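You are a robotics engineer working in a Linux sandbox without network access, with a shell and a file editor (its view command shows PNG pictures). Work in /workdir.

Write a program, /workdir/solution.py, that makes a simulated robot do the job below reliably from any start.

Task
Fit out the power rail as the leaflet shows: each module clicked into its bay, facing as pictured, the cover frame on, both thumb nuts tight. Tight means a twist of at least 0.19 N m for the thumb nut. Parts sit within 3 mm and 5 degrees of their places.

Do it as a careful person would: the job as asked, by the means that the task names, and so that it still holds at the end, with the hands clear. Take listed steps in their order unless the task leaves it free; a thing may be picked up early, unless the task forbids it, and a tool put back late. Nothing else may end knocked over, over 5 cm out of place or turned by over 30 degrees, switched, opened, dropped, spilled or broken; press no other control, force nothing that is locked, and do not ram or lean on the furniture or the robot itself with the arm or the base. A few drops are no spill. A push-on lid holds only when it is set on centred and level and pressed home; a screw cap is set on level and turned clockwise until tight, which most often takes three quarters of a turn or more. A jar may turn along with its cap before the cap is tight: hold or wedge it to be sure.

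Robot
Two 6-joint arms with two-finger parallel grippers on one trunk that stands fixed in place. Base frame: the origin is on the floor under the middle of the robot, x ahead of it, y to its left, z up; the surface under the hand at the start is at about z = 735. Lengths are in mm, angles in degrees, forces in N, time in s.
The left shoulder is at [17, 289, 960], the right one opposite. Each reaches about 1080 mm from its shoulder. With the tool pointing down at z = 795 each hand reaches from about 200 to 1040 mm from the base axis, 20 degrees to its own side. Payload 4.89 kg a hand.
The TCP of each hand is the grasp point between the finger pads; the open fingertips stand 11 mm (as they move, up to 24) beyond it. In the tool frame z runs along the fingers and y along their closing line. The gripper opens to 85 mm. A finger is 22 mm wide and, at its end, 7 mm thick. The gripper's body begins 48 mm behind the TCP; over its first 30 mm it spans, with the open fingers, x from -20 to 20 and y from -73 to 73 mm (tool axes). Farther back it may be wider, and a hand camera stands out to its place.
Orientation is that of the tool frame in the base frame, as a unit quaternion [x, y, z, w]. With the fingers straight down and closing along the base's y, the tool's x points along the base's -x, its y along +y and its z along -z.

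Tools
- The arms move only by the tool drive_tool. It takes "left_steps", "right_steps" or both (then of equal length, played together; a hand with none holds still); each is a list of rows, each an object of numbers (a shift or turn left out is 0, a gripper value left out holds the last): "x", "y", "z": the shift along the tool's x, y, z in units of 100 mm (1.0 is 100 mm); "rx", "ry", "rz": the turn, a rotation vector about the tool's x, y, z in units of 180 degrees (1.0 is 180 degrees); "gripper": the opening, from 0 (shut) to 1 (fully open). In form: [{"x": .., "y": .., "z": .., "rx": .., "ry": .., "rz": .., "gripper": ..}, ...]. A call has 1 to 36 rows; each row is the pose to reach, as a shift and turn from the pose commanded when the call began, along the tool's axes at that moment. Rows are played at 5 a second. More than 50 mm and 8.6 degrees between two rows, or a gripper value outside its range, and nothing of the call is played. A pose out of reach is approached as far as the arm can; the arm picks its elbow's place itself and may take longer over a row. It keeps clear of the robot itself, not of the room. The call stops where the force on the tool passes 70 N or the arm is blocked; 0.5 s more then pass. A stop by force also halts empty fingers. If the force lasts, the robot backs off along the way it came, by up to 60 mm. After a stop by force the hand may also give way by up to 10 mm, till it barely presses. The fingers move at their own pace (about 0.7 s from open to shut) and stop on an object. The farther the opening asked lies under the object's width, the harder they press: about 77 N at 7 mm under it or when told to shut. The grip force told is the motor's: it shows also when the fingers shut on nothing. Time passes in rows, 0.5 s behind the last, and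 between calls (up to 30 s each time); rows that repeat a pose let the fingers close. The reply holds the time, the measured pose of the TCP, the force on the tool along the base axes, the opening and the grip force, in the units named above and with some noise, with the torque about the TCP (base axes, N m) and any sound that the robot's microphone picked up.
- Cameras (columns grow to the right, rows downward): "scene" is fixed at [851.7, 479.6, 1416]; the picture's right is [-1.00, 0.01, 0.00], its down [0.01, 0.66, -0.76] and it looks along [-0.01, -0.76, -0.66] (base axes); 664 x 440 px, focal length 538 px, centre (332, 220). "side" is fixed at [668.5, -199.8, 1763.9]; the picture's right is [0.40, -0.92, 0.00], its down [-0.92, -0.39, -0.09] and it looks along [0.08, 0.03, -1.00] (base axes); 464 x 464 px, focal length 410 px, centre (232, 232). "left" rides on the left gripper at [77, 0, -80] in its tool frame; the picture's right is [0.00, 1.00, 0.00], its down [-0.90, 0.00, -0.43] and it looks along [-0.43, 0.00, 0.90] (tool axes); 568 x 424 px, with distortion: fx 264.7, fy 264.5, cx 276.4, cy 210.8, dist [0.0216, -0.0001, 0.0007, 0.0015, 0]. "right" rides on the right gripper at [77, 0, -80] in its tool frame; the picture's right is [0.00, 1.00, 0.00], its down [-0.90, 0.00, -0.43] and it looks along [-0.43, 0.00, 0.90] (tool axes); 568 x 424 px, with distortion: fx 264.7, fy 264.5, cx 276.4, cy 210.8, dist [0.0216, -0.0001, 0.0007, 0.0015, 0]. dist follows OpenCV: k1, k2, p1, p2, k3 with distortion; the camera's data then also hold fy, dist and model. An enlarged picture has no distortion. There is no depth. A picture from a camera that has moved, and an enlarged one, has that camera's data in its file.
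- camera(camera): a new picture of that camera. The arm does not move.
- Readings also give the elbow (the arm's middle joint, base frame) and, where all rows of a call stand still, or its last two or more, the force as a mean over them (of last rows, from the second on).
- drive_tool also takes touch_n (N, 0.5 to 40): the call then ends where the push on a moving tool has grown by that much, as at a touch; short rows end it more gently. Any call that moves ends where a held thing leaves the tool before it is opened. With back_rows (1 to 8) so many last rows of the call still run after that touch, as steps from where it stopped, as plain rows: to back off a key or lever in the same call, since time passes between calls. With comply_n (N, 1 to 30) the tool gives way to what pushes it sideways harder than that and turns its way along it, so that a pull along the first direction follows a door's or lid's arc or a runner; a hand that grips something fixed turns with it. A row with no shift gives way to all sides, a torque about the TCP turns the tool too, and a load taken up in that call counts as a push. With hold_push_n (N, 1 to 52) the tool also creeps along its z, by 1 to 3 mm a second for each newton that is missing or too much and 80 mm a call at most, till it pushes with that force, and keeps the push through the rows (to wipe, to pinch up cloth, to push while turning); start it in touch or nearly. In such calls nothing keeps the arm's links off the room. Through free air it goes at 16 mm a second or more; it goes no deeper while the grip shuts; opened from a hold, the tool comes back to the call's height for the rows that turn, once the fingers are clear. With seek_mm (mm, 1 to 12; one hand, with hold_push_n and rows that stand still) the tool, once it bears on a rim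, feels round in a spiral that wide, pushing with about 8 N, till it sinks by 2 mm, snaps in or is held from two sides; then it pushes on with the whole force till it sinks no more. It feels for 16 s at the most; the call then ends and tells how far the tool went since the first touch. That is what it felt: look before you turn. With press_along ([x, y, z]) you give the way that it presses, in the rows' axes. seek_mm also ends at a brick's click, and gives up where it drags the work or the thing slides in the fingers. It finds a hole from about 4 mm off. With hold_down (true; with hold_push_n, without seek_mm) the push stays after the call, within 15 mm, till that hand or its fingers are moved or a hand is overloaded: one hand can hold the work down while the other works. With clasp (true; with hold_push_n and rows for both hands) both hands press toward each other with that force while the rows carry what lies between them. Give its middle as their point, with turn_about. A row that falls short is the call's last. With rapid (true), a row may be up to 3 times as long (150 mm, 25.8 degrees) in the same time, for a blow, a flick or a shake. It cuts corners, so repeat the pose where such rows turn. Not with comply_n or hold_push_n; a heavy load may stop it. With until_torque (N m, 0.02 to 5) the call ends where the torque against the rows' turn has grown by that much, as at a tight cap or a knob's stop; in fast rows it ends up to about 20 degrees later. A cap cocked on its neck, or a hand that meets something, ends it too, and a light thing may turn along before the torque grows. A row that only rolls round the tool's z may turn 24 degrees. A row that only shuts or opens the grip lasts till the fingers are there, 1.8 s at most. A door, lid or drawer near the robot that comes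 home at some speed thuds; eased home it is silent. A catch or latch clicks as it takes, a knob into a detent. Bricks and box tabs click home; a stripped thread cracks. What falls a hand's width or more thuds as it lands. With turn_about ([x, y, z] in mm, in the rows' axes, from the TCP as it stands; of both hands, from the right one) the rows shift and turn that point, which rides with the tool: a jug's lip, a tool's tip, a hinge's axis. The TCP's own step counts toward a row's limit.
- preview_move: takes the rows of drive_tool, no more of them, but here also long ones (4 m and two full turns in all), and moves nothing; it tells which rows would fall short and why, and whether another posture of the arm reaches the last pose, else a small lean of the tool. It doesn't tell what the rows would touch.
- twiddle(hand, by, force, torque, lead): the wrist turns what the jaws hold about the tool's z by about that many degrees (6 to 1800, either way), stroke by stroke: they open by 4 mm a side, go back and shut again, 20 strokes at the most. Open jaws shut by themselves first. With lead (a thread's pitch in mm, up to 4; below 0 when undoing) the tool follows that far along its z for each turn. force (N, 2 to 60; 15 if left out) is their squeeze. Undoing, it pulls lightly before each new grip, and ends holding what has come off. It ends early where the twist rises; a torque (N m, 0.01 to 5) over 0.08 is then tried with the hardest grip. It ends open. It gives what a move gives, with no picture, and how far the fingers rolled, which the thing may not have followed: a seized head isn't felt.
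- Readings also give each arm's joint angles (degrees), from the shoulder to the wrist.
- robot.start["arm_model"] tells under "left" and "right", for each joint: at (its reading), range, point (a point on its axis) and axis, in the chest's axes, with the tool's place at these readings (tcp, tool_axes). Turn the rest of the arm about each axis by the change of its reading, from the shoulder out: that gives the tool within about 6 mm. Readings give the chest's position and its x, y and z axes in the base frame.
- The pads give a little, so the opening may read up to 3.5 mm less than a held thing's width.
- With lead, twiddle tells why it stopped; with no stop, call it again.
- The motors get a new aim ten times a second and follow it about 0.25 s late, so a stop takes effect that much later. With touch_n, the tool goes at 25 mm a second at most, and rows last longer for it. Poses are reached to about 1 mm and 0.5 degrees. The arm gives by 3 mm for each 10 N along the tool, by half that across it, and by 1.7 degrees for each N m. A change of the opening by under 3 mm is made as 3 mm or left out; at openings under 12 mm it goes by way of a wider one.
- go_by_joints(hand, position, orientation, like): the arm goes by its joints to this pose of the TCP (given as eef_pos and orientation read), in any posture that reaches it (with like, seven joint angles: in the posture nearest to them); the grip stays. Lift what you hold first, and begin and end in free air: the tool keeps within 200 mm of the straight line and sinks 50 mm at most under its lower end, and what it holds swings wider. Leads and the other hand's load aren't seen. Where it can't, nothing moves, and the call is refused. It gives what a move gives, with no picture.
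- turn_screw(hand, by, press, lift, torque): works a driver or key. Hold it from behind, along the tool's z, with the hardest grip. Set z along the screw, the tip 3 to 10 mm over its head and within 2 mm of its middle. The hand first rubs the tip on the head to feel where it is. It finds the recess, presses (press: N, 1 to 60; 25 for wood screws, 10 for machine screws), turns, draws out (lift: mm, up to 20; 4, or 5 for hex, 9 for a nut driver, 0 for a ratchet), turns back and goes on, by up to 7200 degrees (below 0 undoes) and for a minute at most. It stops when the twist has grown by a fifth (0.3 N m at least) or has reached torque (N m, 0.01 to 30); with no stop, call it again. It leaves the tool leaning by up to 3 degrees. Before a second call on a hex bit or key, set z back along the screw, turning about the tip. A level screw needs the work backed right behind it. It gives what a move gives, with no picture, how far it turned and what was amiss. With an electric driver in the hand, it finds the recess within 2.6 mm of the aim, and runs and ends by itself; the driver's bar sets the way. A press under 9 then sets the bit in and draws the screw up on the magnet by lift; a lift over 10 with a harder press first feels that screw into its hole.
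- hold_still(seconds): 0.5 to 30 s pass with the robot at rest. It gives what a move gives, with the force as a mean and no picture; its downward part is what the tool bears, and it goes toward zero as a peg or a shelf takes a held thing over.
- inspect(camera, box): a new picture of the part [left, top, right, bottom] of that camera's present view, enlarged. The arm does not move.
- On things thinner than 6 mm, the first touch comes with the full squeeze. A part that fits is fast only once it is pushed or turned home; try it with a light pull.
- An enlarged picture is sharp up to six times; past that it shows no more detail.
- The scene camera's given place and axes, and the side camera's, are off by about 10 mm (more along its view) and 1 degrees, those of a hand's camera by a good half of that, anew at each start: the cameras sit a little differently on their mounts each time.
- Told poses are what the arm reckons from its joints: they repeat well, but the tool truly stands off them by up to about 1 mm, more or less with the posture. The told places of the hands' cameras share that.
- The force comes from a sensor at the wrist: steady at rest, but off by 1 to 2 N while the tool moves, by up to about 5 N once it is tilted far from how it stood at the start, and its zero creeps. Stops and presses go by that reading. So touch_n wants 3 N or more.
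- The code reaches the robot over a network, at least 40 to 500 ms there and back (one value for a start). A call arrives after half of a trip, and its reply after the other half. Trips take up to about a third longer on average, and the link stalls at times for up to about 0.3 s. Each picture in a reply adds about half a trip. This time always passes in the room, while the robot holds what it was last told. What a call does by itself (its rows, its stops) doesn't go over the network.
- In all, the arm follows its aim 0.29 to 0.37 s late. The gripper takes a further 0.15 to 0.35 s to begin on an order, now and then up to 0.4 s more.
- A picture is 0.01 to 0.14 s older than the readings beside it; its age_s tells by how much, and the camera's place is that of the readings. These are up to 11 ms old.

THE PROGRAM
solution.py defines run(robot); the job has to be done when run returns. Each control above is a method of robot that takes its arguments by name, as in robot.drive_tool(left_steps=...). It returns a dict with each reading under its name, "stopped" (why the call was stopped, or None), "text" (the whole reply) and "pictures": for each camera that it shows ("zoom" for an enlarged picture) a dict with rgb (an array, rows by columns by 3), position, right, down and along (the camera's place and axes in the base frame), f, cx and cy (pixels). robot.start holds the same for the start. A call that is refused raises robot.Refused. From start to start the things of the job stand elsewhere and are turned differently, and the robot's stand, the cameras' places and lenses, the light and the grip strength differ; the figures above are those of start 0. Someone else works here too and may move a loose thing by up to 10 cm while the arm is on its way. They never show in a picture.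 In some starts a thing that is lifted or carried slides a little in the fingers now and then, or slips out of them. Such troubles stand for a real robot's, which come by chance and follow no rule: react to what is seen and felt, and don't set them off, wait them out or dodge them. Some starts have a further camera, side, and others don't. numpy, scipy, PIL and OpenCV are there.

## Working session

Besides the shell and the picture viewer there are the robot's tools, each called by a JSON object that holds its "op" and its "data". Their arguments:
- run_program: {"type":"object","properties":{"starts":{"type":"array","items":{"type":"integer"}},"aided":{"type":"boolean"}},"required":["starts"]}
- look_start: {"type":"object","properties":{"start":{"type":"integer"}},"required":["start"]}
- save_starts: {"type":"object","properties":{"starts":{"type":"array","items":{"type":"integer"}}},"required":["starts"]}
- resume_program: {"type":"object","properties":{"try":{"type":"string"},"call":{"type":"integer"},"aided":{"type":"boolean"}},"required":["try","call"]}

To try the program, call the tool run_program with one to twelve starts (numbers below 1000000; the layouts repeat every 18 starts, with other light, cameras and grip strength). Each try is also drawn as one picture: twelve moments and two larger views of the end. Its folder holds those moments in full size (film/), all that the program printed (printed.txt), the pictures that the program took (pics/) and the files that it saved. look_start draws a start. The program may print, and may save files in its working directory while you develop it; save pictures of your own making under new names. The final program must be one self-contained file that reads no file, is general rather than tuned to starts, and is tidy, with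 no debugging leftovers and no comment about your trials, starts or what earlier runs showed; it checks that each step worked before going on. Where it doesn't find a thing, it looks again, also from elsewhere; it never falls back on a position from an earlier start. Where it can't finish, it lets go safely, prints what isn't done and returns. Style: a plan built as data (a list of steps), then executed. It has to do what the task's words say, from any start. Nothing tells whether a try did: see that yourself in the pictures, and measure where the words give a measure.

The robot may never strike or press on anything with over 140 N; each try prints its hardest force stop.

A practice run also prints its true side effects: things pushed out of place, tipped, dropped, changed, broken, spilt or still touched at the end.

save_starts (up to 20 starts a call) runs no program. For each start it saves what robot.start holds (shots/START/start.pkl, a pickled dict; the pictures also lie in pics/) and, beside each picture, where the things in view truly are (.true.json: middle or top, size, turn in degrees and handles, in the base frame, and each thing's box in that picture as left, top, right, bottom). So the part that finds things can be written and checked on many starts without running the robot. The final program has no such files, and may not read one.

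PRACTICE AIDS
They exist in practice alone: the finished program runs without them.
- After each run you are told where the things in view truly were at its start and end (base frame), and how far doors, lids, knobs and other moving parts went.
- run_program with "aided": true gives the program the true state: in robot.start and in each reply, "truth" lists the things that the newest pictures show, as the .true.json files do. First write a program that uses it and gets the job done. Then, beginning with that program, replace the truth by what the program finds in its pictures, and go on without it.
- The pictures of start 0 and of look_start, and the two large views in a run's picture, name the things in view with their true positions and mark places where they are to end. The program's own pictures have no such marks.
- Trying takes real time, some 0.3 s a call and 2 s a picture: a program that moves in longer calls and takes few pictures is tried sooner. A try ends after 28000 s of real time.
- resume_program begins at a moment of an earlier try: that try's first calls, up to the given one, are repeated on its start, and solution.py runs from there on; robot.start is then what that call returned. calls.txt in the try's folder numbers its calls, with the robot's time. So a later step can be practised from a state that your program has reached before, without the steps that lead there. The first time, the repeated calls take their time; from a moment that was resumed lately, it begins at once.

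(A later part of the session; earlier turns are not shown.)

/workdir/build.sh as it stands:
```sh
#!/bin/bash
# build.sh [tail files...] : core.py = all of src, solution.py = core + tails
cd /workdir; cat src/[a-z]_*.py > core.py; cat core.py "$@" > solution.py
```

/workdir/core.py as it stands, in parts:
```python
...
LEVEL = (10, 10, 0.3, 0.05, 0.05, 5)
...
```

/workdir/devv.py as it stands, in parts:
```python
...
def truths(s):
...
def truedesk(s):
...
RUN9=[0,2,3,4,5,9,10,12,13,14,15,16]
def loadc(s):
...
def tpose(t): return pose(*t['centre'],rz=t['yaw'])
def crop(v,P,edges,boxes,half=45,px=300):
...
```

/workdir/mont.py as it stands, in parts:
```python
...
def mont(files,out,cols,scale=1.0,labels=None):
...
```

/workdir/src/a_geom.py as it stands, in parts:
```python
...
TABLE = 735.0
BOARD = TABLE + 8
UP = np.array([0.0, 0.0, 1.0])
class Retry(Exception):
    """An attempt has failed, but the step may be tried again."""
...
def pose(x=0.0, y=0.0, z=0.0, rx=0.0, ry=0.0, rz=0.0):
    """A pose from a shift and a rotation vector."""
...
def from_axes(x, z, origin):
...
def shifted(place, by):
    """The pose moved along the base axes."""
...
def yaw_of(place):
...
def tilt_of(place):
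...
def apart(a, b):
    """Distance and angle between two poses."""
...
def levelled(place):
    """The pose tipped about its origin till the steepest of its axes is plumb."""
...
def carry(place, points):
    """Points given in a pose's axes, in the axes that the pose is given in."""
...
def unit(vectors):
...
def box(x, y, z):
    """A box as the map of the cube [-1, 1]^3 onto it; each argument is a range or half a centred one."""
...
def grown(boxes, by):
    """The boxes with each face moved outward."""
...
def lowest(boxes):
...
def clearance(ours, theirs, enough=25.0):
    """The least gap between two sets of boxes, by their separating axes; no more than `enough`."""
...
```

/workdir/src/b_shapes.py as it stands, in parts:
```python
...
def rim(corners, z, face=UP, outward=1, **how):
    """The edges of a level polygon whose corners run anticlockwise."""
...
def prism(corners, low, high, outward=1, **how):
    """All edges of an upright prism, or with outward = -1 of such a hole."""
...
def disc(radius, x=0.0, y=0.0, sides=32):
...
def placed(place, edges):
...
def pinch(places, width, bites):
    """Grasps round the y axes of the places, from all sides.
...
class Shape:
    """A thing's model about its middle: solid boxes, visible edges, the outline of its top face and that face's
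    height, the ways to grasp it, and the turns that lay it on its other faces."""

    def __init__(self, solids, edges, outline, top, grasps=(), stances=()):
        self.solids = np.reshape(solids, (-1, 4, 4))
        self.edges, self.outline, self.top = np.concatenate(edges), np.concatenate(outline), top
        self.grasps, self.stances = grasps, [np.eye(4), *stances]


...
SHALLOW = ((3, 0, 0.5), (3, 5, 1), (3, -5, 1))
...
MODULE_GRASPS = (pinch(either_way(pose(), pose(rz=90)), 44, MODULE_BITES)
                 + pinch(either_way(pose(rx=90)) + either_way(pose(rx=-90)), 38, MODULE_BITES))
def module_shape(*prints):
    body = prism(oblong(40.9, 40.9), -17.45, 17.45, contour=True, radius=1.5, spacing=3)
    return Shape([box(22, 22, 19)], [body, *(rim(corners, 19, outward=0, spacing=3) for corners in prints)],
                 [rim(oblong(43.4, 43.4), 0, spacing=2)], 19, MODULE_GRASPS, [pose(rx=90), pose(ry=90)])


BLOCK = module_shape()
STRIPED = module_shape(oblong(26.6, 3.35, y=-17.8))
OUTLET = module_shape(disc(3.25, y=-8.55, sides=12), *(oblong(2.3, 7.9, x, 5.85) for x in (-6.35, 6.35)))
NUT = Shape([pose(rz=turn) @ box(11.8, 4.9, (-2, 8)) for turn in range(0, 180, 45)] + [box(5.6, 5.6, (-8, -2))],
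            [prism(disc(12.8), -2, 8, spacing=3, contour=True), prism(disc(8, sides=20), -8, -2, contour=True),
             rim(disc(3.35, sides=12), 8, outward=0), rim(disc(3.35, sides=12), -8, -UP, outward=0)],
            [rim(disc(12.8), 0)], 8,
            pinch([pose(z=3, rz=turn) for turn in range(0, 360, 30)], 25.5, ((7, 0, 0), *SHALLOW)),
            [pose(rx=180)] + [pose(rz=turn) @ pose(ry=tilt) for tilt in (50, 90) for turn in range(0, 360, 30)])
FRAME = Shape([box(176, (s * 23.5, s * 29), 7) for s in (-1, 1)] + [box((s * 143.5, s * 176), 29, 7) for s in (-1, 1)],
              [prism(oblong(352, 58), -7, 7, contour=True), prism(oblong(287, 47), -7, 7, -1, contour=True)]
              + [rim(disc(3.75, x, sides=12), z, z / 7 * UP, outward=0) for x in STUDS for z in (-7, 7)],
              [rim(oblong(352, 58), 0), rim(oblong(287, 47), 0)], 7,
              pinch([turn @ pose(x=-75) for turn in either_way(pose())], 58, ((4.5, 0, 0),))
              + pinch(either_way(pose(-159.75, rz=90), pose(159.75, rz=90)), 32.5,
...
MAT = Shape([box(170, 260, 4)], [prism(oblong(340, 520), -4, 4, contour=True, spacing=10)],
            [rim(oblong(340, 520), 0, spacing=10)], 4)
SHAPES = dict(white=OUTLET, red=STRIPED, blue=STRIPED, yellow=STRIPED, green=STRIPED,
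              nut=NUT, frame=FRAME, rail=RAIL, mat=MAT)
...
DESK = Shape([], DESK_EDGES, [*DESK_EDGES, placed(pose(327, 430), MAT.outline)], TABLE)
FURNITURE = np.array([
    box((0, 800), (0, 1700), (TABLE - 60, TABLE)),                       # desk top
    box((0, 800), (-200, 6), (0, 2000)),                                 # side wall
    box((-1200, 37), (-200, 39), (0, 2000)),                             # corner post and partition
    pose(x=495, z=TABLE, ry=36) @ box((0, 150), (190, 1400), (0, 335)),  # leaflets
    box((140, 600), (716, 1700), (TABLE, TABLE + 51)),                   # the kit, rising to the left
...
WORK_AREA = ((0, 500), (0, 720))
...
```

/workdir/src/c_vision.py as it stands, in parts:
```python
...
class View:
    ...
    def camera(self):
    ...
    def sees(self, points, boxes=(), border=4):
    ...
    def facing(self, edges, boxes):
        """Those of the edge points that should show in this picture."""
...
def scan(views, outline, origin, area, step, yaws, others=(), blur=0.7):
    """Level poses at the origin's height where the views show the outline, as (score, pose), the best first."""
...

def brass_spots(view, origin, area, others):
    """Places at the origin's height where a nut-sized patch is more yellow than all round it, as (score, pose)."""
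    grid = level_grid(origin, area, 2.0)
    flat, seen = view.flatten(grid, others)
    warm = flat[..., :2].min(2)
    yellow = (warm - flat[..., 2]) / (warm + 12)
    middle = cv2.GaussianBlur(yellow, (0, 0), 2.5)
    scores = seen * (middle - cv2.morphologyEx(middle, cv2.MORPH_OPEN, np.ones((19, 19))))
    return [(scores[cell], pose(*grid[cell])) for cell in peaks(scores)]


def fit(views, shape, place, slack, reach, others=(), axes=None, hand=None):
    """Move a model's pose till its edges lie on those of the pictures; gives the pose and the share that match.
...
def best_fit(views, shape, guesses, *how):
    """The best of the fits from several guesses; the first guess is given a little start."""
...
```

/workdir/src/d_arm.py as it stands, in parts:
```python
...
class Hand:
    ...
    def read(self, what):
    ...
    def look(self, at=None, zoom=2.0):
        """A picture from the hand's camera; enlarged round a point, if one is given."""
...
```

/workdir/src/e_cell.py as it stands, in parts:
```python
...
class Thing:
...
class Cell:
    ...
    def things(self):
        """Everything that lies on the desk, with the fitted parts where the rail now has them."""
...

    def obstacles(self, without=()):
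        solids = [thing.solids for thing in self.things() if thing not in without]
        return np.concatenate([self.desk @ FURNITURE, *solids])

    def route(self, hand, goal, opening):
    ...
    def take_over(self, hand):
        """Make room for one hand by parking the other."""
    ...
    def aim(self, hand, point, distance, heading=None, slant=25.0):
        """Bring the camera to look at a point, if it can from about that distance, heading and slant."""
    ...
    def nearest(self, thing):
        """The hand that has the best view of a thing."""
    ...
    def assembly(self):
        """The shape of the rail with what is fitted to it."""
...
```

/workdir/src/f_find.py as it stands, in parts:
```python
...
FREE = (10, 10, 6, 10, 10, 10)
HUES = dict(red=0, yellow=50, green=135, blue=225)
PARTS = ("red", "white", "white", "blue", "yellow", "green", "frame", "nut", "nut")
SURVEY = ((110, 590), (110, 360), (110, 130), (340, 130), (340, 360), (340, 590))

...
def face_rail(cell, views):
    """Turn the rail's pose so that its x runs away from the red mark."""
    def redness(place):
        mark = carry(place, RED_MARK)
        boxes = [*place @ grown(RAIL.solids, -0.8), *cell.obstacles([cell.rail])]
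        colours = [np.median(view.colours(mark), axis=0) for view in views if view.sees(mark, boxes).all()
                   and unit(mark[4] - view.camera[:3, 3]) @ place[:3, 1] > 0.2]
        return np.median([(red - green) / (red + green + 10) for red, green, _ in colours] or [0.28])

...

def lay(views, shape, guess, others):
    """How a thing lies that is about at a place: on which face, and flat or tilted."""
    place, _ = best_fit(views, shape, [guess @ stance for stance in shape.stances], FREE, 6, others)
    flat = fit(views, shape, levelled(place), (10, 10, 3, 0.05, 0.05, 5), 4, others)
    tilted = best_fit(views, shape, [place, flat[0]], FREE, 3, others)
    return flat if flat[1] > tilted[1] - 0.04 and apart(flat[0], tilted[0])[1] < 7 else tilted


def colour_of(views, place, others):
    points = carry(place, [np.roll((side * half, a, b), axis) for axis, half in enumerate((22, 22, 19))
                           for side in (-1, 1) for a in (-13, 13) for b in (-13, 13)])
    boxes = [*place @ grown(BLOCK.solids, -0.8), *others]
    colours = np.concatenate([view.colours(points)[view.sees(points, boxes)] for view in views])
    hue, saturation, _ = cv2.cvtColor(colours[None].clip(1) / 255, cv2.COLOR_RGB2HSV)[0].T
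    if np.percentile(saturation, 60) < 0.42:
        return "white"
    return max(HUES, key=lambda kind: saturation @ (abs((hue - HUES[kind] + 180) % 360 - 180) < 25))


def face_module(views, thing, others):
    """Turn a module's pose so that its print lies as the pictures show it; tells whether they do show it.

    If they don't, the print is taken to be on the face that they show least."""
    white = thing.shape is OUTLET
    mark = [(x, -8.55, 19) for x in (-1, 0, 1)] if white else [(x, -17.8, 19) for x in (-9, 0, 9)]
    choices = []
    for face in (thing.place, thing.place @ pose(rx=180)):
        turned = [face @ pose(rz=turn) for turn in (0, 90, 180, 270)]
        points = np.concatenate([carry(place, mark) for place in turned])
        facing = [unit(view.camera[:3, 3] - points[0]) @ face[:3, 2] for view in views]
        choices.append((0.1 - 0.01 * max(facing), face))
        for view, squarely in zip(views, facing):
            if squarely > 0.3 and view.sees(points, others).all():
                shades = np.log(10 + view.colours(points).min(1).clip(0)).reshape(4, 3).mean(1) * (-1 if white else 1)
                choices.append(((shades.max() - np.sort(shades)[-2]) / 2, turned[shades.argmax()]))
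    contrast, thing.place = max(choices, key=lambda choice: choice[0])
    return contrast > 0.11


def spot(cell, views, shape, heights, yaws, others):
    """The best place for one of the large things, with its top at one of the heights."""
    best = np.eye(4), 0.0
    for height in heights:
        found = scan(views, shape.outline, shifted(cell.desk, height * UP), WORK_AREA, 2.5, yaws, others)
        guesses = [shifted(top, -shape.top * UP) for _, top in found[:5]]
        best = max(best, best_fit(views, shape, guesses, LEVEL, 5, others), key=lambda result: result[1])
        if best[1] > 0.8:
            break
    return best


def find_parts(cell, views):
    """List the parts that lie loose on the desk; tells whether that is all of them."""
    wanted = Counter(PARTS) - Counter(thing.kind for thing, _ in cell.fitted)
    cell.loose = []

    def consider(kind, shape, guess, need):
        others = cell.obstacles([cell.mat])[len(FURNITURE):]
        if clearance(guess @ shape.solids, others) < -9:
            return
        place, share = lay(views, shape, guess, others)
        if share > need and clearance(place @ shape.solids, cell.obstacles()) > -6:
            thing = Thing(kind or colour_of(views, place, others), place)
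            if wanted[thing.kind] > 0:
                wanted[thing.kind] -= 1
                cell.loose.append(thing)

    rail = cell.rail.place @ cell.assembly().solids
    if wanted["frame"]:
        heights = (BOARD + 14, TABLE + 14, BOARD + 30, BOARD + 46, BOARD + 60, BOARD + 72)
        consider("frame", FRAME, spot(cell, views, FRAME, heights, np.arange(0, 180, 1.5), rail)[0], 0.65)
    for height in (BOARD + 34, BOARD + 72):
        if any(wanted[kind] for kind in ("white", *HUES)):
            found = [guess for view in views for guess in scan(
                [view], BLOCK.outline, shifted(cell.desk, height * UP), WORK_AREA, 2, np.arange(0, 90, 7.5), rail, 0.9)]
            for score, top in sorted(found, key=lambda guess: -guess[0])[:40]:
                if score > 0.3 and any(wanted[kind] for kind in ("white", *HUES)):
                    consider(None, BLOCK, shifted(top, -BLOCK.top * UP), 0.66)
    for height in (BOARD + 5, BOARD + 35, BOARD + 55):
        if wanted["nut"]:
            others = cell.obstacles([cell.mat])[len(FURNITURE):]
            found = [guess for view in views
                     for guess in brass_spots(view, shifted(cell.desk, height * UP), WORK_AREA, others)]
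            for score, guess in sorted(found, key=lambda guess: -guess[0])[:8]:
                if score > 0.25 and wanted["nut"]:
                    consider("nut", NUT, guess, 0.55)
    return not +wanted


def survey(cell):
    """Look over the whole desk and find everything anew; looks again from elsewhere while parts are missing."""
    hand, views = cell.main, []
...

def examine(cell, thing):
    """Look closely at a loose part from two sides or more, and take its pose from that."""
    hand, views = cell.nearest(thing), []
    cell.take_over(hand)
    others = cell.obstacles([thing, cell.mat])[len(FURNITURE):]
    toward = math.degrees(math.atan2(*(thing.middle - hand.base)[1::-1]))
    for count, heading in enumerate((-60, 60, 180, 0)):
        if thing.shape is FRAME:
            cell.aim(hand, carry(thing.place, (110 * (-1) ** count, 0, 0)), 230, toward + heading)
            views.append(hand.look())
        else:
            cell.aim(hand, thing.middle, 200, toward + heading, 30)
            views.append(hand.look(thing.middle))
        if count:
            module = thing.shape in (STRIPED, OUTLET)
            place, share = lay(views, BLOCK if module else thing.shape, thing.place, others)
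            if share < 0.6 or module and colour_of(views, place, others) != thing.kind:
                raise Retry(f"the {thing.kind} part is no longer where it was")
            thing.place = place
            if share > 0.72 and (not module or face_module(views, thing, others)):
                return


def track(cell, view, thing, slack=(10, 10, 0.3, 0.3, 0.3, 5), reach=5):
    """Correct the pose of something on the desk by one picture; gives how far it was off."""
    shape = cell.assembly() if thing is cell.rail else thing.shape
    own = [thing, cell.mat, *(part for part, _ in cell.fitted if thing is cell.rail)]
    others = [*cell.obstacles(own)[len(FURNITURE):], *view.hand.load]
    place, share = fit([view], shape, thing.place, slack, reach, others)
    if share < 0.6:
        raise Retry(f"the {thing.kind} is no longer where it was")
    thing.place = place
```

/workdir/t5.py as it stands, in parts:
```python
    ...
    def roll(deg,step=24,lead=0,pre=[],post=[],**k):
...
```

View /workdir/v/m.png

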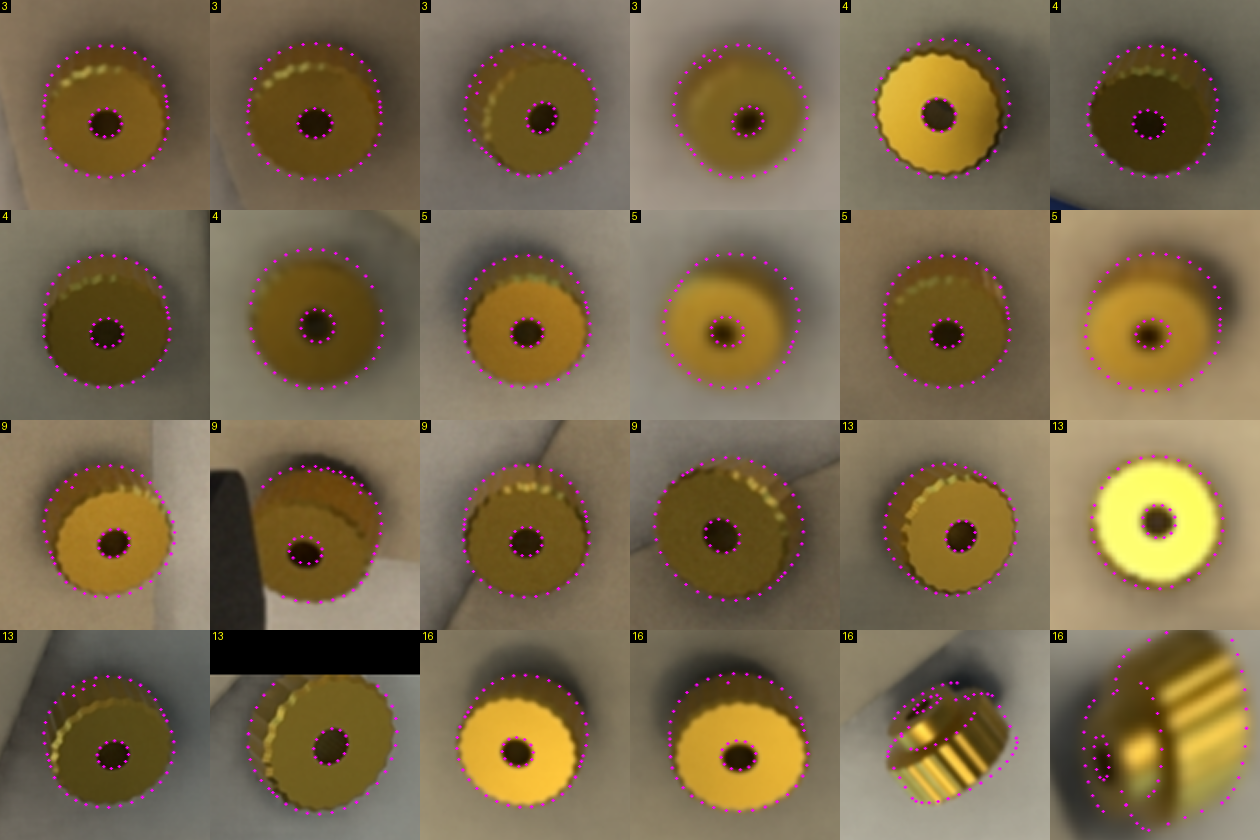

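```bash
cd /workdir && cat > k16.py <<'EOF'
from devv import *
D=[loadc(s) for s in RUN9]
for r,lo,hole in ((12.8,-2,3.35),(12.4,-2,3.35),(12.2,-2,3.35),(12.4,-3,3.35),(12.4,-1,3.35),(12.4,-2,3.1)):
    S=Shape(NUT.solids,[prism(disc(r), lo, 8, spacing=3, contour=True), prism(disc(8, sides=20), -8, lo, contour=True),rim(disc(hole, sides=12), 8, outward=0)],[NUT.outline],8)
    R=[]
    for s,(c,d,V0) in zip(RUN9,D):
      for t in truths(s):
        if 'nut' not in t['name'] or t['tilt']: continue
        V=[v for v in V0 if v.tag in('close',) and v.sees(np.array([t['centre']]))[0]]
        V=sorted(V,key=lambda v:norm(v.camera[:3,3]-t['centre'])/v.lens[0,0])[:1]
        g=pose(*t['centre'])
        fl=fit(V,S,g@pose(1,1,0),(10,10,30,.05,.05,5),3,c.rail.solids); f2=fit(V,S,g@pose(1,1,0),LEVEL,3,c.rail.solids)
        R.append([fl[0][2,3]-t['centre'][2],fl[1],norm(f2[0][:2,3]-t['centre'][:2]),f2[1]])
    print(r,lo,hole,np.mean(R,0).round(2),np.std(R,0).round(2))
EOF
python3 k16.py
```

```text
12.8 -2 3.35 [-4.32  0.93  0.65  0.88] [1.76 0.05 0.31 0.08]
12.4 -2 3.35 [-0.53  0.94  0.71  0.94] [5.29 0.05 0.37 0.04]
12.2 -2 3.35 [2.07 0.94 0.75 0.9 ] [5.03 0.05 0.35 0.06]
12.4 -3 3.35 [-0.86  0.95  0.65  0.94] [2.24 0.03 0.33 0.05]
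12.4 -1 3.35 [1.02 0.91 0.85 0.88] [5.18 0.07 0.43 0.06]
12.4 -2 3.1 [0.17 0.93 0.73 0.94] [3.97 0.05 0.37 0.05]
```

```bash
cd /workdir && python3 - <<'EOF'
p='src/b_shapes.py'; s=open(p).read()
a=s.index('NUT = Shape('); b=s.index('FRAME = Shape(')
s=s[:a]+'''NUT = Shape([pose(rz=turn) @ box(12.5, 5.2, (-3, 8)) for turn in range(0, 180, 45)] + [box(5.6, 5.6, (-8, -3))],
            [prism(disc(12.35), -3, 8, spacing=3, contour=True), prism(disc(8, sides=20), -8, -3, contour=True),
             rim(disc(3.2, sides=12), 8, outward=0), rim(disc(3.2, sides=12), -8, -UP, outward=0)],
            [rim(disc(12.35), 0)], 8,
            pinch([pose(z=2.5, rz=turn) for turn in range(0, 360, 30)], 25, ((6.5, 0, 0), *SHALLOW)))
'''+s[b:]
s=s.replace('''height, the ways to grasp it, and the turns that lay it on its other faces."""''','''height, and the ways to grasp it."""''').replace(", grasps=(), stances=()):",", grasps=()):").replace("self.grasps, self.stances = grasps, [np.eye(4), *stances]","self.grasps = grasps").replace(", MODULE_GRASPS, [pose(rx=90), pose(ry=90)])",", MODULE_GRASPS)")
open(p,'w').write(s)

p='src/f_find.py'; s=open(p).read()
a=s.index('def lay('); b=s.index('def colour_of(')
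s=s[:a]+'''def rest(views, shape, place, others, doubt=7):
    """Lay a thing flat if it is within some degrees of that and the pictures allow it."""
    flat = levelled(place)
    gap = min((support - lowest(flat @ shape.solids) for support in (TABLE, BOARD)), key=abs)
    if abs(gap) < 5:
        flat = fit(views, shape, shifted(flat, gap * UP), LEVEL, 4, others)
    else:
        flat = fit(views, shape, flat, (10, 10, 3, 0.05, 0.05, 5), 4, others)
    tilted = best_fit(views, shape, [place, flat[0]], FREE, 3, others)
    return flat if flat[1] > tilted[1] - doubt / 140 and apart(flat[0], tilted[0])[1] < doubt else tilted


def lay_nut(views, guess, others):
    """How a nut lies: on its collar, on its head, on its rim or aslant.  Its y axis is left level."""
    stances = [pose(), pose(rx=180)]
    stances += [pose(rz=turn) @ pose(ry=tilt) for tilt in (50, 90) for turn in range(0, 360, 30)]
    guesses = [shifted(stance, guess[:3, 3]) for stance in stances]
    place, _ = best_fit(views, NUT, [guess, *guesses], FREE, 6, others)
    place = from_axes(unit(np.cross(np.cross(UP, place[:3, 2]) + 1e-9, place[:3, 2])), place[:3, 2], place[:3, 3])
    return rest(views, NUT, place, others, 18)


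def lay_module(views, shape, guess, others):
    """How a module lies, how well that fits, and whether its print shows; if not, that is taken to be out of sight."""
    def in_sight(face):
        return max(unit(view.camera[:3, 3] - face[:3, 3]) @ face[:3, 2] for view in views)

    faces = [guess @ pose(**{axis: turn}) for axis, turn in
             (("rx", 0), ("rx", 180), ("rx", 90), ("rx", -90), ("ry", 90), ("ry", -90))]
    for face in sorted(faces, key=in_sight, reverse=True):
        if in_sight(face) > 0.3:
            place, share = best_fit(views, shape, [face @ pose(rz=turn) for turn in (0, 90, 180, 270)], FREE, 5, others)
            if share > 0.62 and print_shows(views, shape, place, others):
                return *rest(views, shape, place, others), True
    place, share = rest(views, BLOCK, best_fit(views, BLOCK, faces[::2], FREE, 6, others)[0], others)
    return min(place, place @ pose(rx=180), key=in_sight), share, False


def print_shows(views, shape, place, others):
    """Whether a picture has a module's white stripe, or an outlet's dark earth pin, where the pose puts it."""
    mark = [(x, -8.55, 19) for x in (-1, 0, 1)] if shape is OUTLET else [(x, -17.8, 19) for x in (-9, 0, 9)]
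    points = np.concatenate([carry(place @ pose(rz=turn), mark) for turn in (0, 90, 180, 270)])
    for view in views:
        if unit(view.camera[:3, 3] - points[0]) @ place[:3, 2] > 0.25 and view.sees(points, others).all():
            shades = np.log(10 + view.colours(points).min(1).clip(0)).reshape(4, 3).mean(1)
            shades *= -1 if shape is OUTLET else 1
            if shades[0] - shades[1:].max() > 0.22:
                return True
    return False


'''+s[b:]
a=s.index('def face_module('); b=s.index('def spot(')
s=s[:a]+s[b:]
s=s.replace("np.percentile(saturation, 60) < 0.42","np.percentile(saturation, 85) < 0.42").replace("green=135","green=125")
a=s.index('def find_parts('); b=s.index('def survey(')
s=s[:a]+'''def find_parts(cell, views):
    """List the parts that lie loose on the desk; tells whether that is all of them."""
    wanted = Counter(PARTS) - Counter(thing.kind for thing, _ in cell.fitted)
    cell.loose = []

    def is_free(place, shape):
        return clearance(place @ shape.solids, cell.screens()) > -7

    def note(kind, place, share):
        if share > 0.62 and wanted[kind] and is_free(place, SHAPES[kind]):
            wanted[kind] -= 1
            cell.loose.append(Thing(kind, place))

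    def best_first(found):
        return [guess for score, guess in sorted(found, key=lambda guess: -guess[0])[:40] if score > 0.28]

    if wanted["frame"]:
        heights = (BOARD + 14, TABLE + 14, BOARD + 30, BOARD + 46, BOARD + 60, BOARD + 72)
        guess, _ = spot(cell, views, FRAME, heights, np.arange(0, 180, 1.5), cell.screens())
        note("frame", *rest(views, FRAME, guess, cell.screens(), 2))
    for height in (BOARD + 34, BOARD + 72):
        origin, yaws = shifted(cell.desk, height * UP), np.arange(0, 90, 7.5)
        for top in best_first(found for view in views if wanted.keys() & {"white", *HUES} for found in
                              scan([view], BLOCK.outline, origin, WORK_AREA, 2, yaws, cell.screens(), 0.9)):
            guess = shifted(top, -BLOCK.top * UP)
            if any(wanted[kind] for kind in ("white", *HUES)) and is_free(guess, BLOCK):
                place, share = fit(views, BLOCK, guess, FREE, 6, cell.screens())
                if share > 0.5:
                    kind = colour_of(views, place, cell.screens())
                    note(kind, *lay_module(views, SHAPES[kind], place, cell.screens())[:2])
        wanted = +wanted
    for height in (BOARD + 5, BOARD + 35, BOARD + 55):
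        for guess in best_first(found for view in views if wanted["nut"] for found in
                                brass_spots(view, shifted(cell.desk, height * UP), WORK_AREA, cell.screens())):
            if wanted["nut"] and clearance(guess @ grown(NUT.solids, 6), cell.screens()) > -7:
                place, share = lay_nut(views, guess, cell.screens())
                note("nut", place, share + 0.1 if is_brass(views, place, cell.screens()) else 0)
    return not +wanted


'''+s[b:]
s=s.replace('''def spot(''','''def is_brass(views, place, others):
    points = carry(place, np.column_stack([disc(7, sides=8), [2.5] * 8]))
    colours = np.concatenate([view.colours(points)[view.sees(points, others)] for view in views])
    return len(colours) > 0 and np.percentile(yellowness(colours), 30) > 0.38


def spot(''')
a=s.index('def examine(')
s=s[:a]+'''def examine(cell, thing):
    """Look closely at a loose part from two sides or more, and take its pose from that."""
    hand, views, others = cell.nearest(thing), [], cell.screens(thing)
    cell.take_over(hand)
    toward = math.degrees(math.atan2(*(thing.middle - hand.base)[1::-1]))
    for count, heading in enumerate((-60, 60, 180, 0)):
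        if thing.kind == "frame":
            cell.aim(hand, carry(thing.place, (110 * (-1) ** count, 0, 0)), 230, toward + heading)
            views.append(hand.look())
        else:
            cell.aim(hand, thing.middle, 200, toward + heading, 30)
            views.append(hand.look(thing.middle))
        if count == 0:
            continue
        if thing.kind == "frame":
            place, share, plain = *rest(views, FRAME, thing.place, others, 2), True
        elif thing.kind == "nut":
            place, share, plain = *lay_nut(views, thing.place, others), True
            share *= is_brass(views, place, others)
        else:
            place, share, plain = lay_module(views, thing.shape, thing.place, others)
            share *= colour_of(views, place, others) == thing.kind
        if share < 0.55:
            raise Retry(f"the {thing.kind} part is no longer where it was")
        thing.place = place
        if plain and share > 0.75:
            return


def track(cell, view, thing):
    """Correct the pose of something on the desk by one picture."""
    shape, own = thing.shape, [thing]
    if thing is cell.rail:
        shape, own = cell.assembly(), [thing, *(part for part, _ in cell.fitted)]
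    place, share = fit([view], shape, thing.place, (10, 10, 0.3, 0.3, 0.3, 5), 5, [*cell.screens(*own), *view.hand.load])
    if share < 0.6:
        raise Retry(f"the {thing.kind} part is no longer where it was")
    thing.place = place
'''
open(p,'w').write(s)

p='src/c_vision.py'; s=open(p).read()
s=s.replace('''    warm = flat[..., :2].min(2)
    yellow = (warm - flat[..., 2]) / (warm + 12)
    middle = cv2.GaussianBlur(yellow, (0, 0), 2.5)
''','''    middle = cv2.GaussianBlur(yellowness(flat), (0, 0), 2.5)
''').replace('''def brass_spots(''','''def yellowness(colours):
    warm = colours[..., :2].min(-1)
    return (warm - colours[..., 2]) / (warm + 12)


def brass_spots(''')
open(p,'w').write(s)
p='src/e_cell.py'; s=open(p).read()
s=s.replace('''    def obstacles(self, without=()):
        solids = [thing.solids for thing in self.things() if thing not in without]
        return np.concatenate([self.desk @ FURNITURE, *solids])
''','''    def screens(self, *without):
        """The solids of the things that may stand in the way of a look."""
        solids = [thing.solids for thing in self.things() if thing not in (self.mat, *without)]
        return np.concatenate([np.empty((0, 4, 4)), *solids])

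    def obstacles(self, *without):
        return np.concatenate([self.desk @ FURNITURE, self.screens(*without), *([self.mat.solids] if self.mat else [])])
''')
open(p,'w').write(s)
EOF
sed -i 's/\*cell.obstacles(\[cell.rail\])\]/*cell.screens(cell.rail)]/' src/f_find.py; ./build.sh
cat > k13.py <<'EOF'
from devv import *
import sys
for s in RUN9:
    c,d,V0=loadc(s); t0=time.time()
    V=[v for v in V0 if v.tag in('survey',)]
    rail=c.rail.solids
    c.desk = fit(V, DESK, c.desk, (20, 20, 0.01, 0.01, 0.01, 2), 20, rail)[0]
    m,sm=spot(c, V, MAT, (BOARD,), np.arange(-12, 12.1), rail); c.mat=Thing('mat',m)
    ok=find_parts(c,V); t1=time.time()
    face_rail(c,[v for v in V0 if v.tag in('cal','survey')])
    T=truths(s); out=[]
    for th in c.loose:
        t=min(T,key=lambda t:norm(th.middle-t['centre']))
        o=f" y{(yaw_of(th.place)-t['yaw']+180)%360-180:.0f}" if th.shape in(STRIPED,OUTLET) else ''
        out.append(f"{th.kind[:3]}{'' if th.kind in t['name'] else '!!'} e{norm(th.middle-t['centre']):.1f} t{tilt_of(th.place)-t['tilt']:.0f}{o}")
    print(s,ok,round(t1-t0,1),'rail',round(yaw_of(c.rail.place)),' | '.join(out))
EOF
python3 k13.py
```

```text
0 True 7.2 rail -90 fra e0.8 t0 | whi e0.4 t0 y0 | yel e0.5 t0 y-0 | whi e0.6 t0 y-1 | blu e1.4 t-1 y0 | red e0.5 t0 y-0 | gre e0.3 t0 y1 | nut e0.5 t0 | nut e0.6 t0
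2 True 7.9 rail -90 fra e1.1 t0 | whi e0.7 t0 y-0 | whi e0.6 t0 y-0 | red e1.1 t0 y0 | yel e1.2 t0 y-0 | blu e3.9 t90 y-179 | gre e0.7 t0 y-0 | nut e0.9 t0 | nut e1.1 t0
3 True 9.1 rail -90 fra e0.3 t0 | yel e0.1 t0 y0 | whi e0.9 t-1 y1 | whi e0.4 t0 y0 | red e0.3 t0 y-0 | blu e0.6 t0 y-0 | gre e0.3 t0 y0 | nut e0.7 t0 | nut e9.0 t0
4 True 9.0 rail -90 fra e0.6 t0 | yel e0.3 t-1 y-0 | whi e0.7 t0 y-1 | blu e1.0 t0 y-0 | gre e0.7 t0 y-0 | whi e0.4 t0 y-0 | red e0.2 t0 y0 | nut e0.3 t0 | nut e0.8 t0
5 True 8.7 rail 87 fra e0.6 t0 | whi e1.3 t3 y-1 | whi e0.1 t0 y0 | yel e0.4 t0 y-0 | blu e0.7 t0 y0 | red e0.6 t-0 y1 | gre e0.5 t0 y-0 | nut e0.4 t0 | nut e0.7 t0
9 True 9.4 rail -87 fra e1.1 t0 | whi e0.3 t0 y1 | whi e0.3 t0 y-0 | red e0.5 t0 y0 | yel e0.4 t-1 y-1 | blu e1.1 t-1 y-1 | gre e0.6 t0 y1 | nut e1.1 t0 | nut e9.6 t0
10 True 12.6 rail -90 fra e0.3 t0 | gre e0.5 t0 y-1 | whi e1.5 t5 y-0 | whi e0.4 t-0 y-0 | red e1.1 t-0 y0 | blu e0.4 t0 y0 | yel e40.7 t70 y-99 | nut e1.1 t0 | nut e1.3 t0
12 True 8.3 rail -90 fra e0.2 t0 | yel e0.4 t0 y-0 | whi e0.4 t0 y1 | blu e0.4 t0 y-0 | red e0.5 t-0 y-0 | whi e0.9 t0 y-0 | gre e0.6 t0 y0 | nut e0.9 t3 | nut e0.5 t0
13 True 8.3 rail -92 fra e0.4 t0 | yel e0.6 t0 y-1 | red e0.7 t1 y-180 | whi e2.5 t-1 y-0 | whi e0.7 t0 y0 | blu e3.9 t75 y180 | gre e1.0 t0 y-0 | nut e1.9 t50 | nut e0.7 t0
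14 True 8.5 rail -90 fra e1.1 t0 | yel e1.2 t-1 y-1 | whi e0.6 t0 y0 | whi e9.2 t0 y0 | gre e1.2 t0 y1 | red e0.8 t1 y1 | blu e0.6 t0 y-0 | nut e0.4 t0 | nut e0.6 t0
15 True 9.4 rail -45 fra e0.5 t0 | whi e1.8 t2 y0 | red e1.4 t180 y-179 | gre e0.5 t0 y0 | yel e0.7 t-2 y-1 | blu e0.9 t0 y1 | whi e1.2 t0 y1 | nut e1.5 t0 | nut e1.6 t0
16 True 8.5 rail -90 fra e0.4 t0 | whi e0.7 t0 y-1 | yel e1.0 t0 y-0 | red e3.7 t89 y91 | whi e0.8 t0 y0 | blu e0.6 t0 y-1 | gre e3.8 t90 y-90 | nut e1.1 t-0 | nut e8.5 t0
```

```bash
cd /workdir && cat > k17.py <<'EOF'
from devv import *
ims=[];lab=[]
for s,k in((2,'blue'),(13,'red s'),(13,'blue'),(15,'red s'),(16,'green v'),(10,'yellow')):
    c,d,V0=loadc(s)
    V=[v for v in V0 if v.tag in('survey',)]
    t=[t for t in truths(s) if t['name'].startswith(k)][0]
    g,_=fit(V,BLOCK,tpose(t),FREE,5,c.rail.solids)
    F=[fit(V,STRIPED,g@pose(rz=a),FREE,5,c.rail.solids) for a in(0,90,180,270)]
    print(s,k,[(round(float(f[1]),2),print_shows(V,STRIPED,f[0],c.rail.solids)) for f in F])
    W=[v for v in V if v.sees(g[None,:3,3])[0]][:4]
    for i in range(4):
        ims.append(crop(W[i],F[0][0],STRIPED.edges,F[0][0]@grown(BLOCK.solids,-.8),42,200) if i<len(W) else np.zeros((200,200,3),np.uint8)); lab.append(str(s))
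mont(ims,'v/m.png',4,1,lab)
EOF
python3 k17.py
```

```text
2 blue [(0.96, True), (0.84, False), (0.91, False), (0.88, False)]
13 red s [(0.84, True), (0.72, False), (0.86, True), (0.72, False)]
13 blue [(0.97, True), (0.85, False), (0.84, False), (0.85, False)]
15 red s [(0.87, True), (0.75, False), (0.8, False), (0.77, False)]
16 green v [(0.93, False), (0.79, False), (0.85, False), (0.88, False)]
10 yellow [(0.82, True), (0.69, False), (0.78, False), (0.69, False)]
```

View /workdir/v/m.png

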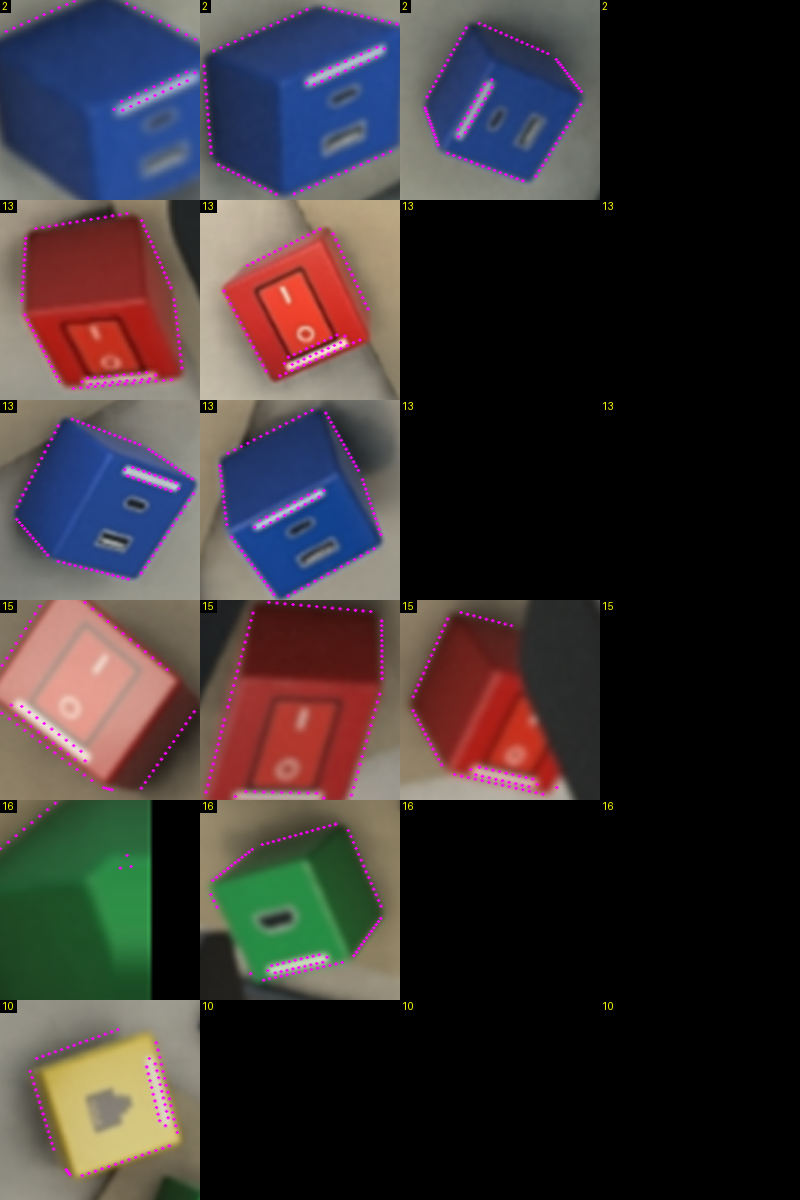

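```bash
cd /workdir && python3 - <<'EOF'
p='src/f_find.py'; s=open(p).read()
a=s.index('def rest('); b=s.index('def spot(')
s=s[:a]+'''class Study:
    """Works out from some pictures how a part lies that is about at a place."""

    def __init__(self, cell, views, shape, guess, *without):
        self.mat, self.guess, self.others = cell.mat, guess, cell.screens(*without)
        self.views = [view for view in views if len(view.facing(placed(guess, shape.edges), self.others)) > 15]

    def fit(self, shape, guesses, slack=FREE, reach=6):
        return best_fit(self.views, shape, guesses, slack, reach, self.others)

    def lay(self, kind):
        """The pose, the share of the edges that match it, and whether it is plain which way the part faces."""
        if not self.views:
            return self.guess, 0.0, False
        if kind == "frame":
            return *self.rest(FRAME, self.guess, 2), True
        if kind == "nut":
            place, share = self.lay_nut()
            return place, share * self.is_brass(place), True
        place, share, plain = self.lay_module(SHAPES[kind])
        return place, share * (self.colour(place) == kind), plain

    def rest(self, shape, place, doubt):
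        """Lay a part flat on what is under it, if it is within some degrees of that and the pictures allow it."""
        flat = levelled(place)
        inside = -max(abs(carry(inv(self.mat.place), place[:3, 3])[:2]) - (170, 260))
        supports = [BOARD] * int(inside > -8) + [TABLE] * int(inside < 8)
        fits = [self.fit(shape, [shifted(flat, (support - lowest(flat @ shape.solids)) * UP)], LEVEL, 5)
                for support in supports]
        tilted = self.fit(shape, [place, *(rested for rested, _ in fits)], FREE, 3)
        flat = max(fits, key=lambda result: result[1])
        return flat if flat[1] > tilted[1] - 0.03 - doubt / 300 and apart(flat[0], tilted[0])[1] < doubt else tilted

    def lay_nut(self):
        """A nut may lie on its collar, on its head, on its rim or aslant.  Its y axis is left level."""
        stances = [pose(), pose(rx=180)]
        stances += [pose(rz=turn) @ pose(ry=tilt) for tilt in (50, 90) for turn in range(0, 360, 30)]
        place, _ = self.fit(NUT, [self.guess, *(shifted(stance, self.guess[:3, 3]) for stance in stances)])
        axis = place[:3, 2]
        return self.rest(NUT, from_axes(unit(np.cross(np.cross(UP, axis) + 1e-9, axis)), axis, place[:3, 3]), 18)

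    def lay_module(self, shape):
        """A module's print tells how it lies.  Where none shows, it is on the face that is least in sight."""
        def in_sight(face):
            return max(unit(view.camera[:3, 3] - face[:3, 3]) @ face[:3, 2] for view in self.views)

        faces = [self.guess @ turn for turn in
                 (pose(), pose(rx=90), pose(ry=90), pose(rx=180), pose(rx=-90), pose(ry=-90))]
        best = 0.0, None
        for face in sorted(faces, key=lambda face: -face[2, 2]):
            for turn in (0, 90, 180, 270) if in_sight(face) > 0.3 and best[0] < 1.05 else ():
                place, share = self.fit(shape, [face @ pose(rz=turn)])
                contrast = self.print_contrast(shape, place)
                if contrast > 0.15 and share > 0.55:
                    best = max(best, (share + 0.3 * min(contrast, 1), place), key=lambda result: result[0])
        if best[0]:
            return *self.rest(shape, best[1], 7), True
        place, share = self.rest(BLOCK, self.fit(BLOCK, faces[:3])[0], 7)
        return min(place, place @ pose(rx=180), key=in_sight), share, False

    def print_contrast(self, shape, place):
        """How well a module's white stripe, or an outlet's dark earth pin, shows where the pose puts it."""
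        outlet = shape is OUTLET
        y, length, beside = (-8.55, 1, -14.5) if outlet else (-17.8, 9, -13.5)
        lines = [carry(place @ pose(rz=turn), [(x, at, 19) for x in (-length, 0, length)])
                 for turn, at in ((0, y), (0, beside), (90, y), (180, y), (270, y))]
        points, contrasts = np.concatenate(lines), []
        for view in self.views:
            seen = view.sees(points, self.others).reshape(5, 3).all(1)
            if unit(view.camera[:3, 3] - points[0]) @ place[:3, 2] > 0.25 and seen[:2].all():
                shades = np.median(np.log(10 + view.colours(points).min(1).clip(0)).reshape(5, 3), axis=1)[seen]
                contrasts.append(min((shades[0] - shades[1:]) * (-1 if outlet else 1)))
        return np.mean(contrasts or [0.0])

    def colours(self, points, boxes):
        return np.concatenate([view.colours(points)[view.sees(points, [*boxes, *self.others])] for view in self.views])

    def colour(self, place):
        points = [np.roll((side * half, a, b), axis) for axis, half in enumerate((22, 22, 19))
                  for side in (-1, 1) for a in (-13, 13) for b in (-13, 13)]
        colours = self.colours(carry(place, points), place @ grown(BLOCK.solids, -0.8))
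        if not len(colours):
            return None
        hue, saturation, _ = cv2.cvtColor(colours[None].clip(1) / 255, cv2.COLOR_RGB2HSV)[0].T
        if np.percentile(saturation, 85) < 0.42:
            return "white"
        return max(HUES, key=lambda kind: saturation @ (abs((hue - HUES[kind] + 180) % 360 - 180) < 25))

    def is_brass(self, place):
        colours = self.colours(carry(place, np.column_stack([disc(7, sides=8), [2.5] * 8])), ())
        return len(colours) > 0 and np.percentile(yellowness(colours), 30) > 0.38


'''+s[b:]
a=s.index('def find_parts('); b=s.index('def survey(')
s=s[:a]+'''def find_parts(cell, views):
    """List the parts that lie loose on the desk; tells whether that is all of them."""
    wanted = Counter(PARTS) - Counter(thing.kind for thing, _ in cell.fitted)
    cell.loose = []

    def is_free(solids):
        return clearance(solids, cell.screens()) > -7

    def note(kind, guess):
        if wanted[kind]:
            place, share, _ = Study(cell, views, SHAPES[kind], guess).lay(kind)
            if share > 0.55 and is_free(place @ SHAPES[kind].solids):
                wanted[kind] -= 1
                cell.loose.append(Thing(kind, place))

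    def guesses(kinds, heights, search):
        for height in heights:
            found = [guess for view in views if any(wanted[kind] for kind in kinds)
                     for guess in search(view, shifted(cell.desk, height * UP))]
            for score, guess in sorted(found, key=lambda guess: -guess[0])[:40]:
                if score > 0.28 and any(wanted[kind] for kind in kinds):
                    yield guess

    def squares(view, origin):
        return scan([view], BLOCK.outline, origin, WORK_AREA, 2, np.arange(0, 90, 7.5), cell.screens(), 0.9)

    def spots(view, origin):
        return brass_spots(view, origin, WORK_AREA, cell.screens())

    if wanted["frame"]:
        heights = (BOARD + 14, TABLE + 14, BOARD + 30, BOARD + 46, BOARD + 60, BOARD + 72)
        note("frame", spot(cell, views, FRAME, heights, np.arange(0, 180, 1.5), cell.screens())[0])
    for top in guesses(("white", *HUES), (BOARD + 34, BOARD + 72), squares):
        study = Study(cell, views, BLOCK, shifted(top, -BLOCK.top * UP))
        if study.views and is_free(study.guess @ BLOCK.solids):
            place, share = study.fit(BLOCK, [study.guess])
            if share > 0.58:
                note(study.colour(place), place)
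    for guess in guesses(("nut",), (BOARD + 5, BOARD + 35, BOARD + 55), spots):
        if is_free(guess @ grown(NUT.solids, 6)):
            note("nut", guess)
    return not +wanted


'''+s[b:]
a=s.index('def examine('); b=s.index('def track(')
s=s[:a]+'''def examine(cell, thing):
    """Look closely at a loose part from two sides or more, and take its pose from that."""
    hand, views = cell.nearest(thing), []
    cell.take_over(hand)
    toward = math.degrees(math.atan2(*(thing.middle - hand.base)[1::-1]))
    for heading in (-60, 60, 180, 0):
        if thing.kind == "frame":
            cell.aim(hand, carry(thing.place, (110 * (-1) ** len(views), 0, 0)), 230, toward + heading)
            views.append(hand.look())
        else:
            cell.aim(hand, thing.middle, 200, toward + heading, 30)
            views.append(hand.look(thing.middle))
        if len(views) > 1:
            place, share, plain = Study(cell, views, thing.shape, thing.place, thing).lay(thing.kind)
            if share < 0.55:
                raise Retry(f"the {thing.kind} part is no longer where it was")
            thing.place = place
            if plain and share > 0.75:
                return


'''+s[b:]
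s=s.replace("SURVEY = ((110, 590), (110, 360), (110, 130), (340, 130), (340, 360), (340, 590))","SURVEY = ((120, 630), (120, 460), (120, 290), (120, 130), (350, 130), (350, 290), (350, 460), (350, 630))")
open(p,'w').write(s)
EOF
./build.sh; python3 k13.py
```

```text
0 True 6.7 rail -90 fra e0.8 t0 | whi e0.4 t0 y0 | yel e0.5 t0 y-0 | whi e0.6 t0 y-1 | blu e1.4 t-1 y0 | red e0.4 t0 y-0 | gre e0.3 t0 y1 | nut e0.5 t0 | nut e0.5 t0
2 True 6.7 rail -90 fra e1.1 t0 | whi e0.7 t0 y-0 | whi e0.6 t0 y-0 | red e1.1 t0 y0 | yel e1.1 t1 y-0 | blu e1.3 t0 y0 | gre e0.7 t0 y-0 | nut e0.9 t0 | nut e1.1 t0
3 True 6.3 rail -90 fra e0.3 t0 | yel e0.1 t0 y0 | whi e0.9 t-1 y1 | whi e0.4 t0 y0 | red e0.3 t0 y-0 | blu e0.6 t0 y-0 | gre e0.3 t0 y0 | nut e0.7 t0 | nut e8.5 t8
4 True 6.6 rail -90 fra e0.6 t0 | yel e0.3 t-1 y-0 | whi e0.7 t0 y-1 | blu e0.9 t0 y-0 | gre e0.7 t0 y-0 | whi e0.4 t0 y-0 | red e0.2 t0 y0 | nut e0.3 t0 | nut e0.8 t0
5 True 6.9 rail 87 fra e0.6 t0 | whi e1.3 t3 y-1 | whi e0.1 t0 y0 | yel e0.4 t0 y-0 | blu e0.7 t0 y0 | red e0.6 t-1 y0 | gre e0.5 t0 y-0 | nut e0.4 t0 | nut e0.7 t0
9 True 7.3 rail -87 fra e1.1 t0 | whi e0.3 t0 y1 | whi e0.3 t0 y-0 | red e0.5 t0 y0 | yel e0.4 t-1 y-1 | blu e1.4 t-1 y-1 | gre e0.6 t0 y1 | nut e1.0 t0 | nut e1.0 t0
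10 True 7.0 rail -90 fra e0.3 t0 | gre e0.5 t0 y-1 | yel e3.0 t81 y20 | whi e1.7 t5 y-0 | whi e0.4 t-0 y-0 | red e1.1 t-0 y0 | blu e0.4 t0 y0 | nut e1.1 t0 | nut e1.3 t0
12 True 7.1 rail -90 fra e0.2 t0 | yel e0.4 t0 y-0 | whi e0.4 t0 y1 | blu e0.4 t0 y-0 | red e0.5 t-0 y-0 | whi e0.9 t0 y-0 | gre e0.6 t0 y0 | nut e0.9 t0 | nut e0.5 t0
13 True 6.8 rail -92 fra e0.4 t0 | yel e0.6 t0 y-1 | red e3.1 t152 y90 | whi e2.5 t-1 y-0 | whi e0.6 t0 y0 | blu e0.7 t0 y0 | gre e1.0 t0 y-0 | nut e1.9 t50 | nut e0.7 t0
14 True 6.9 rail -90 fra e1.1 t0 | yel e1.2 t-1 y-1 | whi e0.6 t0 y0 | whi e5.3 t2 y1 | gre e1.2 t0 y1 | red e0.8 t1 y1 | blu e0.6 t0 y-1 | nut e0.4 t0 | nut e0.6 t0
15 True 7.6 rail -45 fra e0.5 t0 | whi e1.8 t2 y0 | red e1.3 t0 y1 | gre e0.5 t0 y0 | yel e0.7 t-2 y-1 | blu e0.9 t0 y1 | whi e1.2 t0 y1 | nut e1.4 t0 | nut e1.6 t0
16 True 6.9 rail -90 fra e0.4 t0 | whi e0.7 t0 y-1 | yel e0.9 t0 y-0 | red e3.7 t89 y91 | whi e0.8 t0 y0 | blu e0.6 t0 y-1 | gre!! e63.7 t178 y-179 | nut e1.1 t-0 | nut e1.0 t0
```

```bash
cd /workdir && cat > k18.py <<'EOF'
from devv import *
ims=[];lab=[]
for s,k in((13,'red s'),(16,'red s'),(16,'green v'),(10,'yellow'),(14,'white')):
    c,d,V0=loadc(s); c.mat=Thing('mat',truedesk(s)@pose(327,430,739))
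    V=[v for v in V0 if v.tag in('survey',)]
    t=[t for t in truths(s) if t['name'].startswith(k)][0]
    g,_=fit(V,BLOCK,tpose(t),FREE,5,c.rail.solids)
    st=Study(c,V,BLOCK,g); S=OUTLET if k=='white' else STRIPED
    F=[st.fit(S,[g@pose(rz=a)]) for a in(0,90,180,270)]
    print(s,k,len(st.views),(g[:3,3]-t['centre']).round(1),[(round(float(f[1]),2),round(float(st.print_contrast(S,f[0])),2)) for f in F])
    W=st.views[:4]
    for i in range(4):
        ims.append(crop(W[i],F[0][0],S.edges,F[0][0]@grown(BLOCK.solids,-.8),42,200) if i<len(W) else np.zeros((200,200,3),np.uint8)); lab.append(str(s))
mont(ims,'v/m.png',4,1,lab)
EOF
python3 k18.py
```

```text
13 red s 2 [-0.3  0.6  0.3] [(0.8, -0.15), (0.74, -0.94), (0.86, -0.24), (0.64, -0.46)]
16 red s 4 [ 0.2 -0.1  0.6] [(0.91, -0.11), (0.88, 0.06), (0.81, -0.36), (0.74, -0.34)]
16 green v 2 [0.2 0.5 0.2] [(0.93, 1.13), (0.8, -0.84), (0.86, -1.08), (0.88, 0.0)]
10 yellow 2 [-1.3  1.4 -1. ] [(0.82, 0.35), (0.68, -0.43), (0.77, -0.47), (0.69, -0.27)]
14 white 2 [ 2.5 -0.6 -4.2] [(0.95, 1.33), (0.79, -1.36), (0.79, -1.35), (0.8, -1.33)]
```

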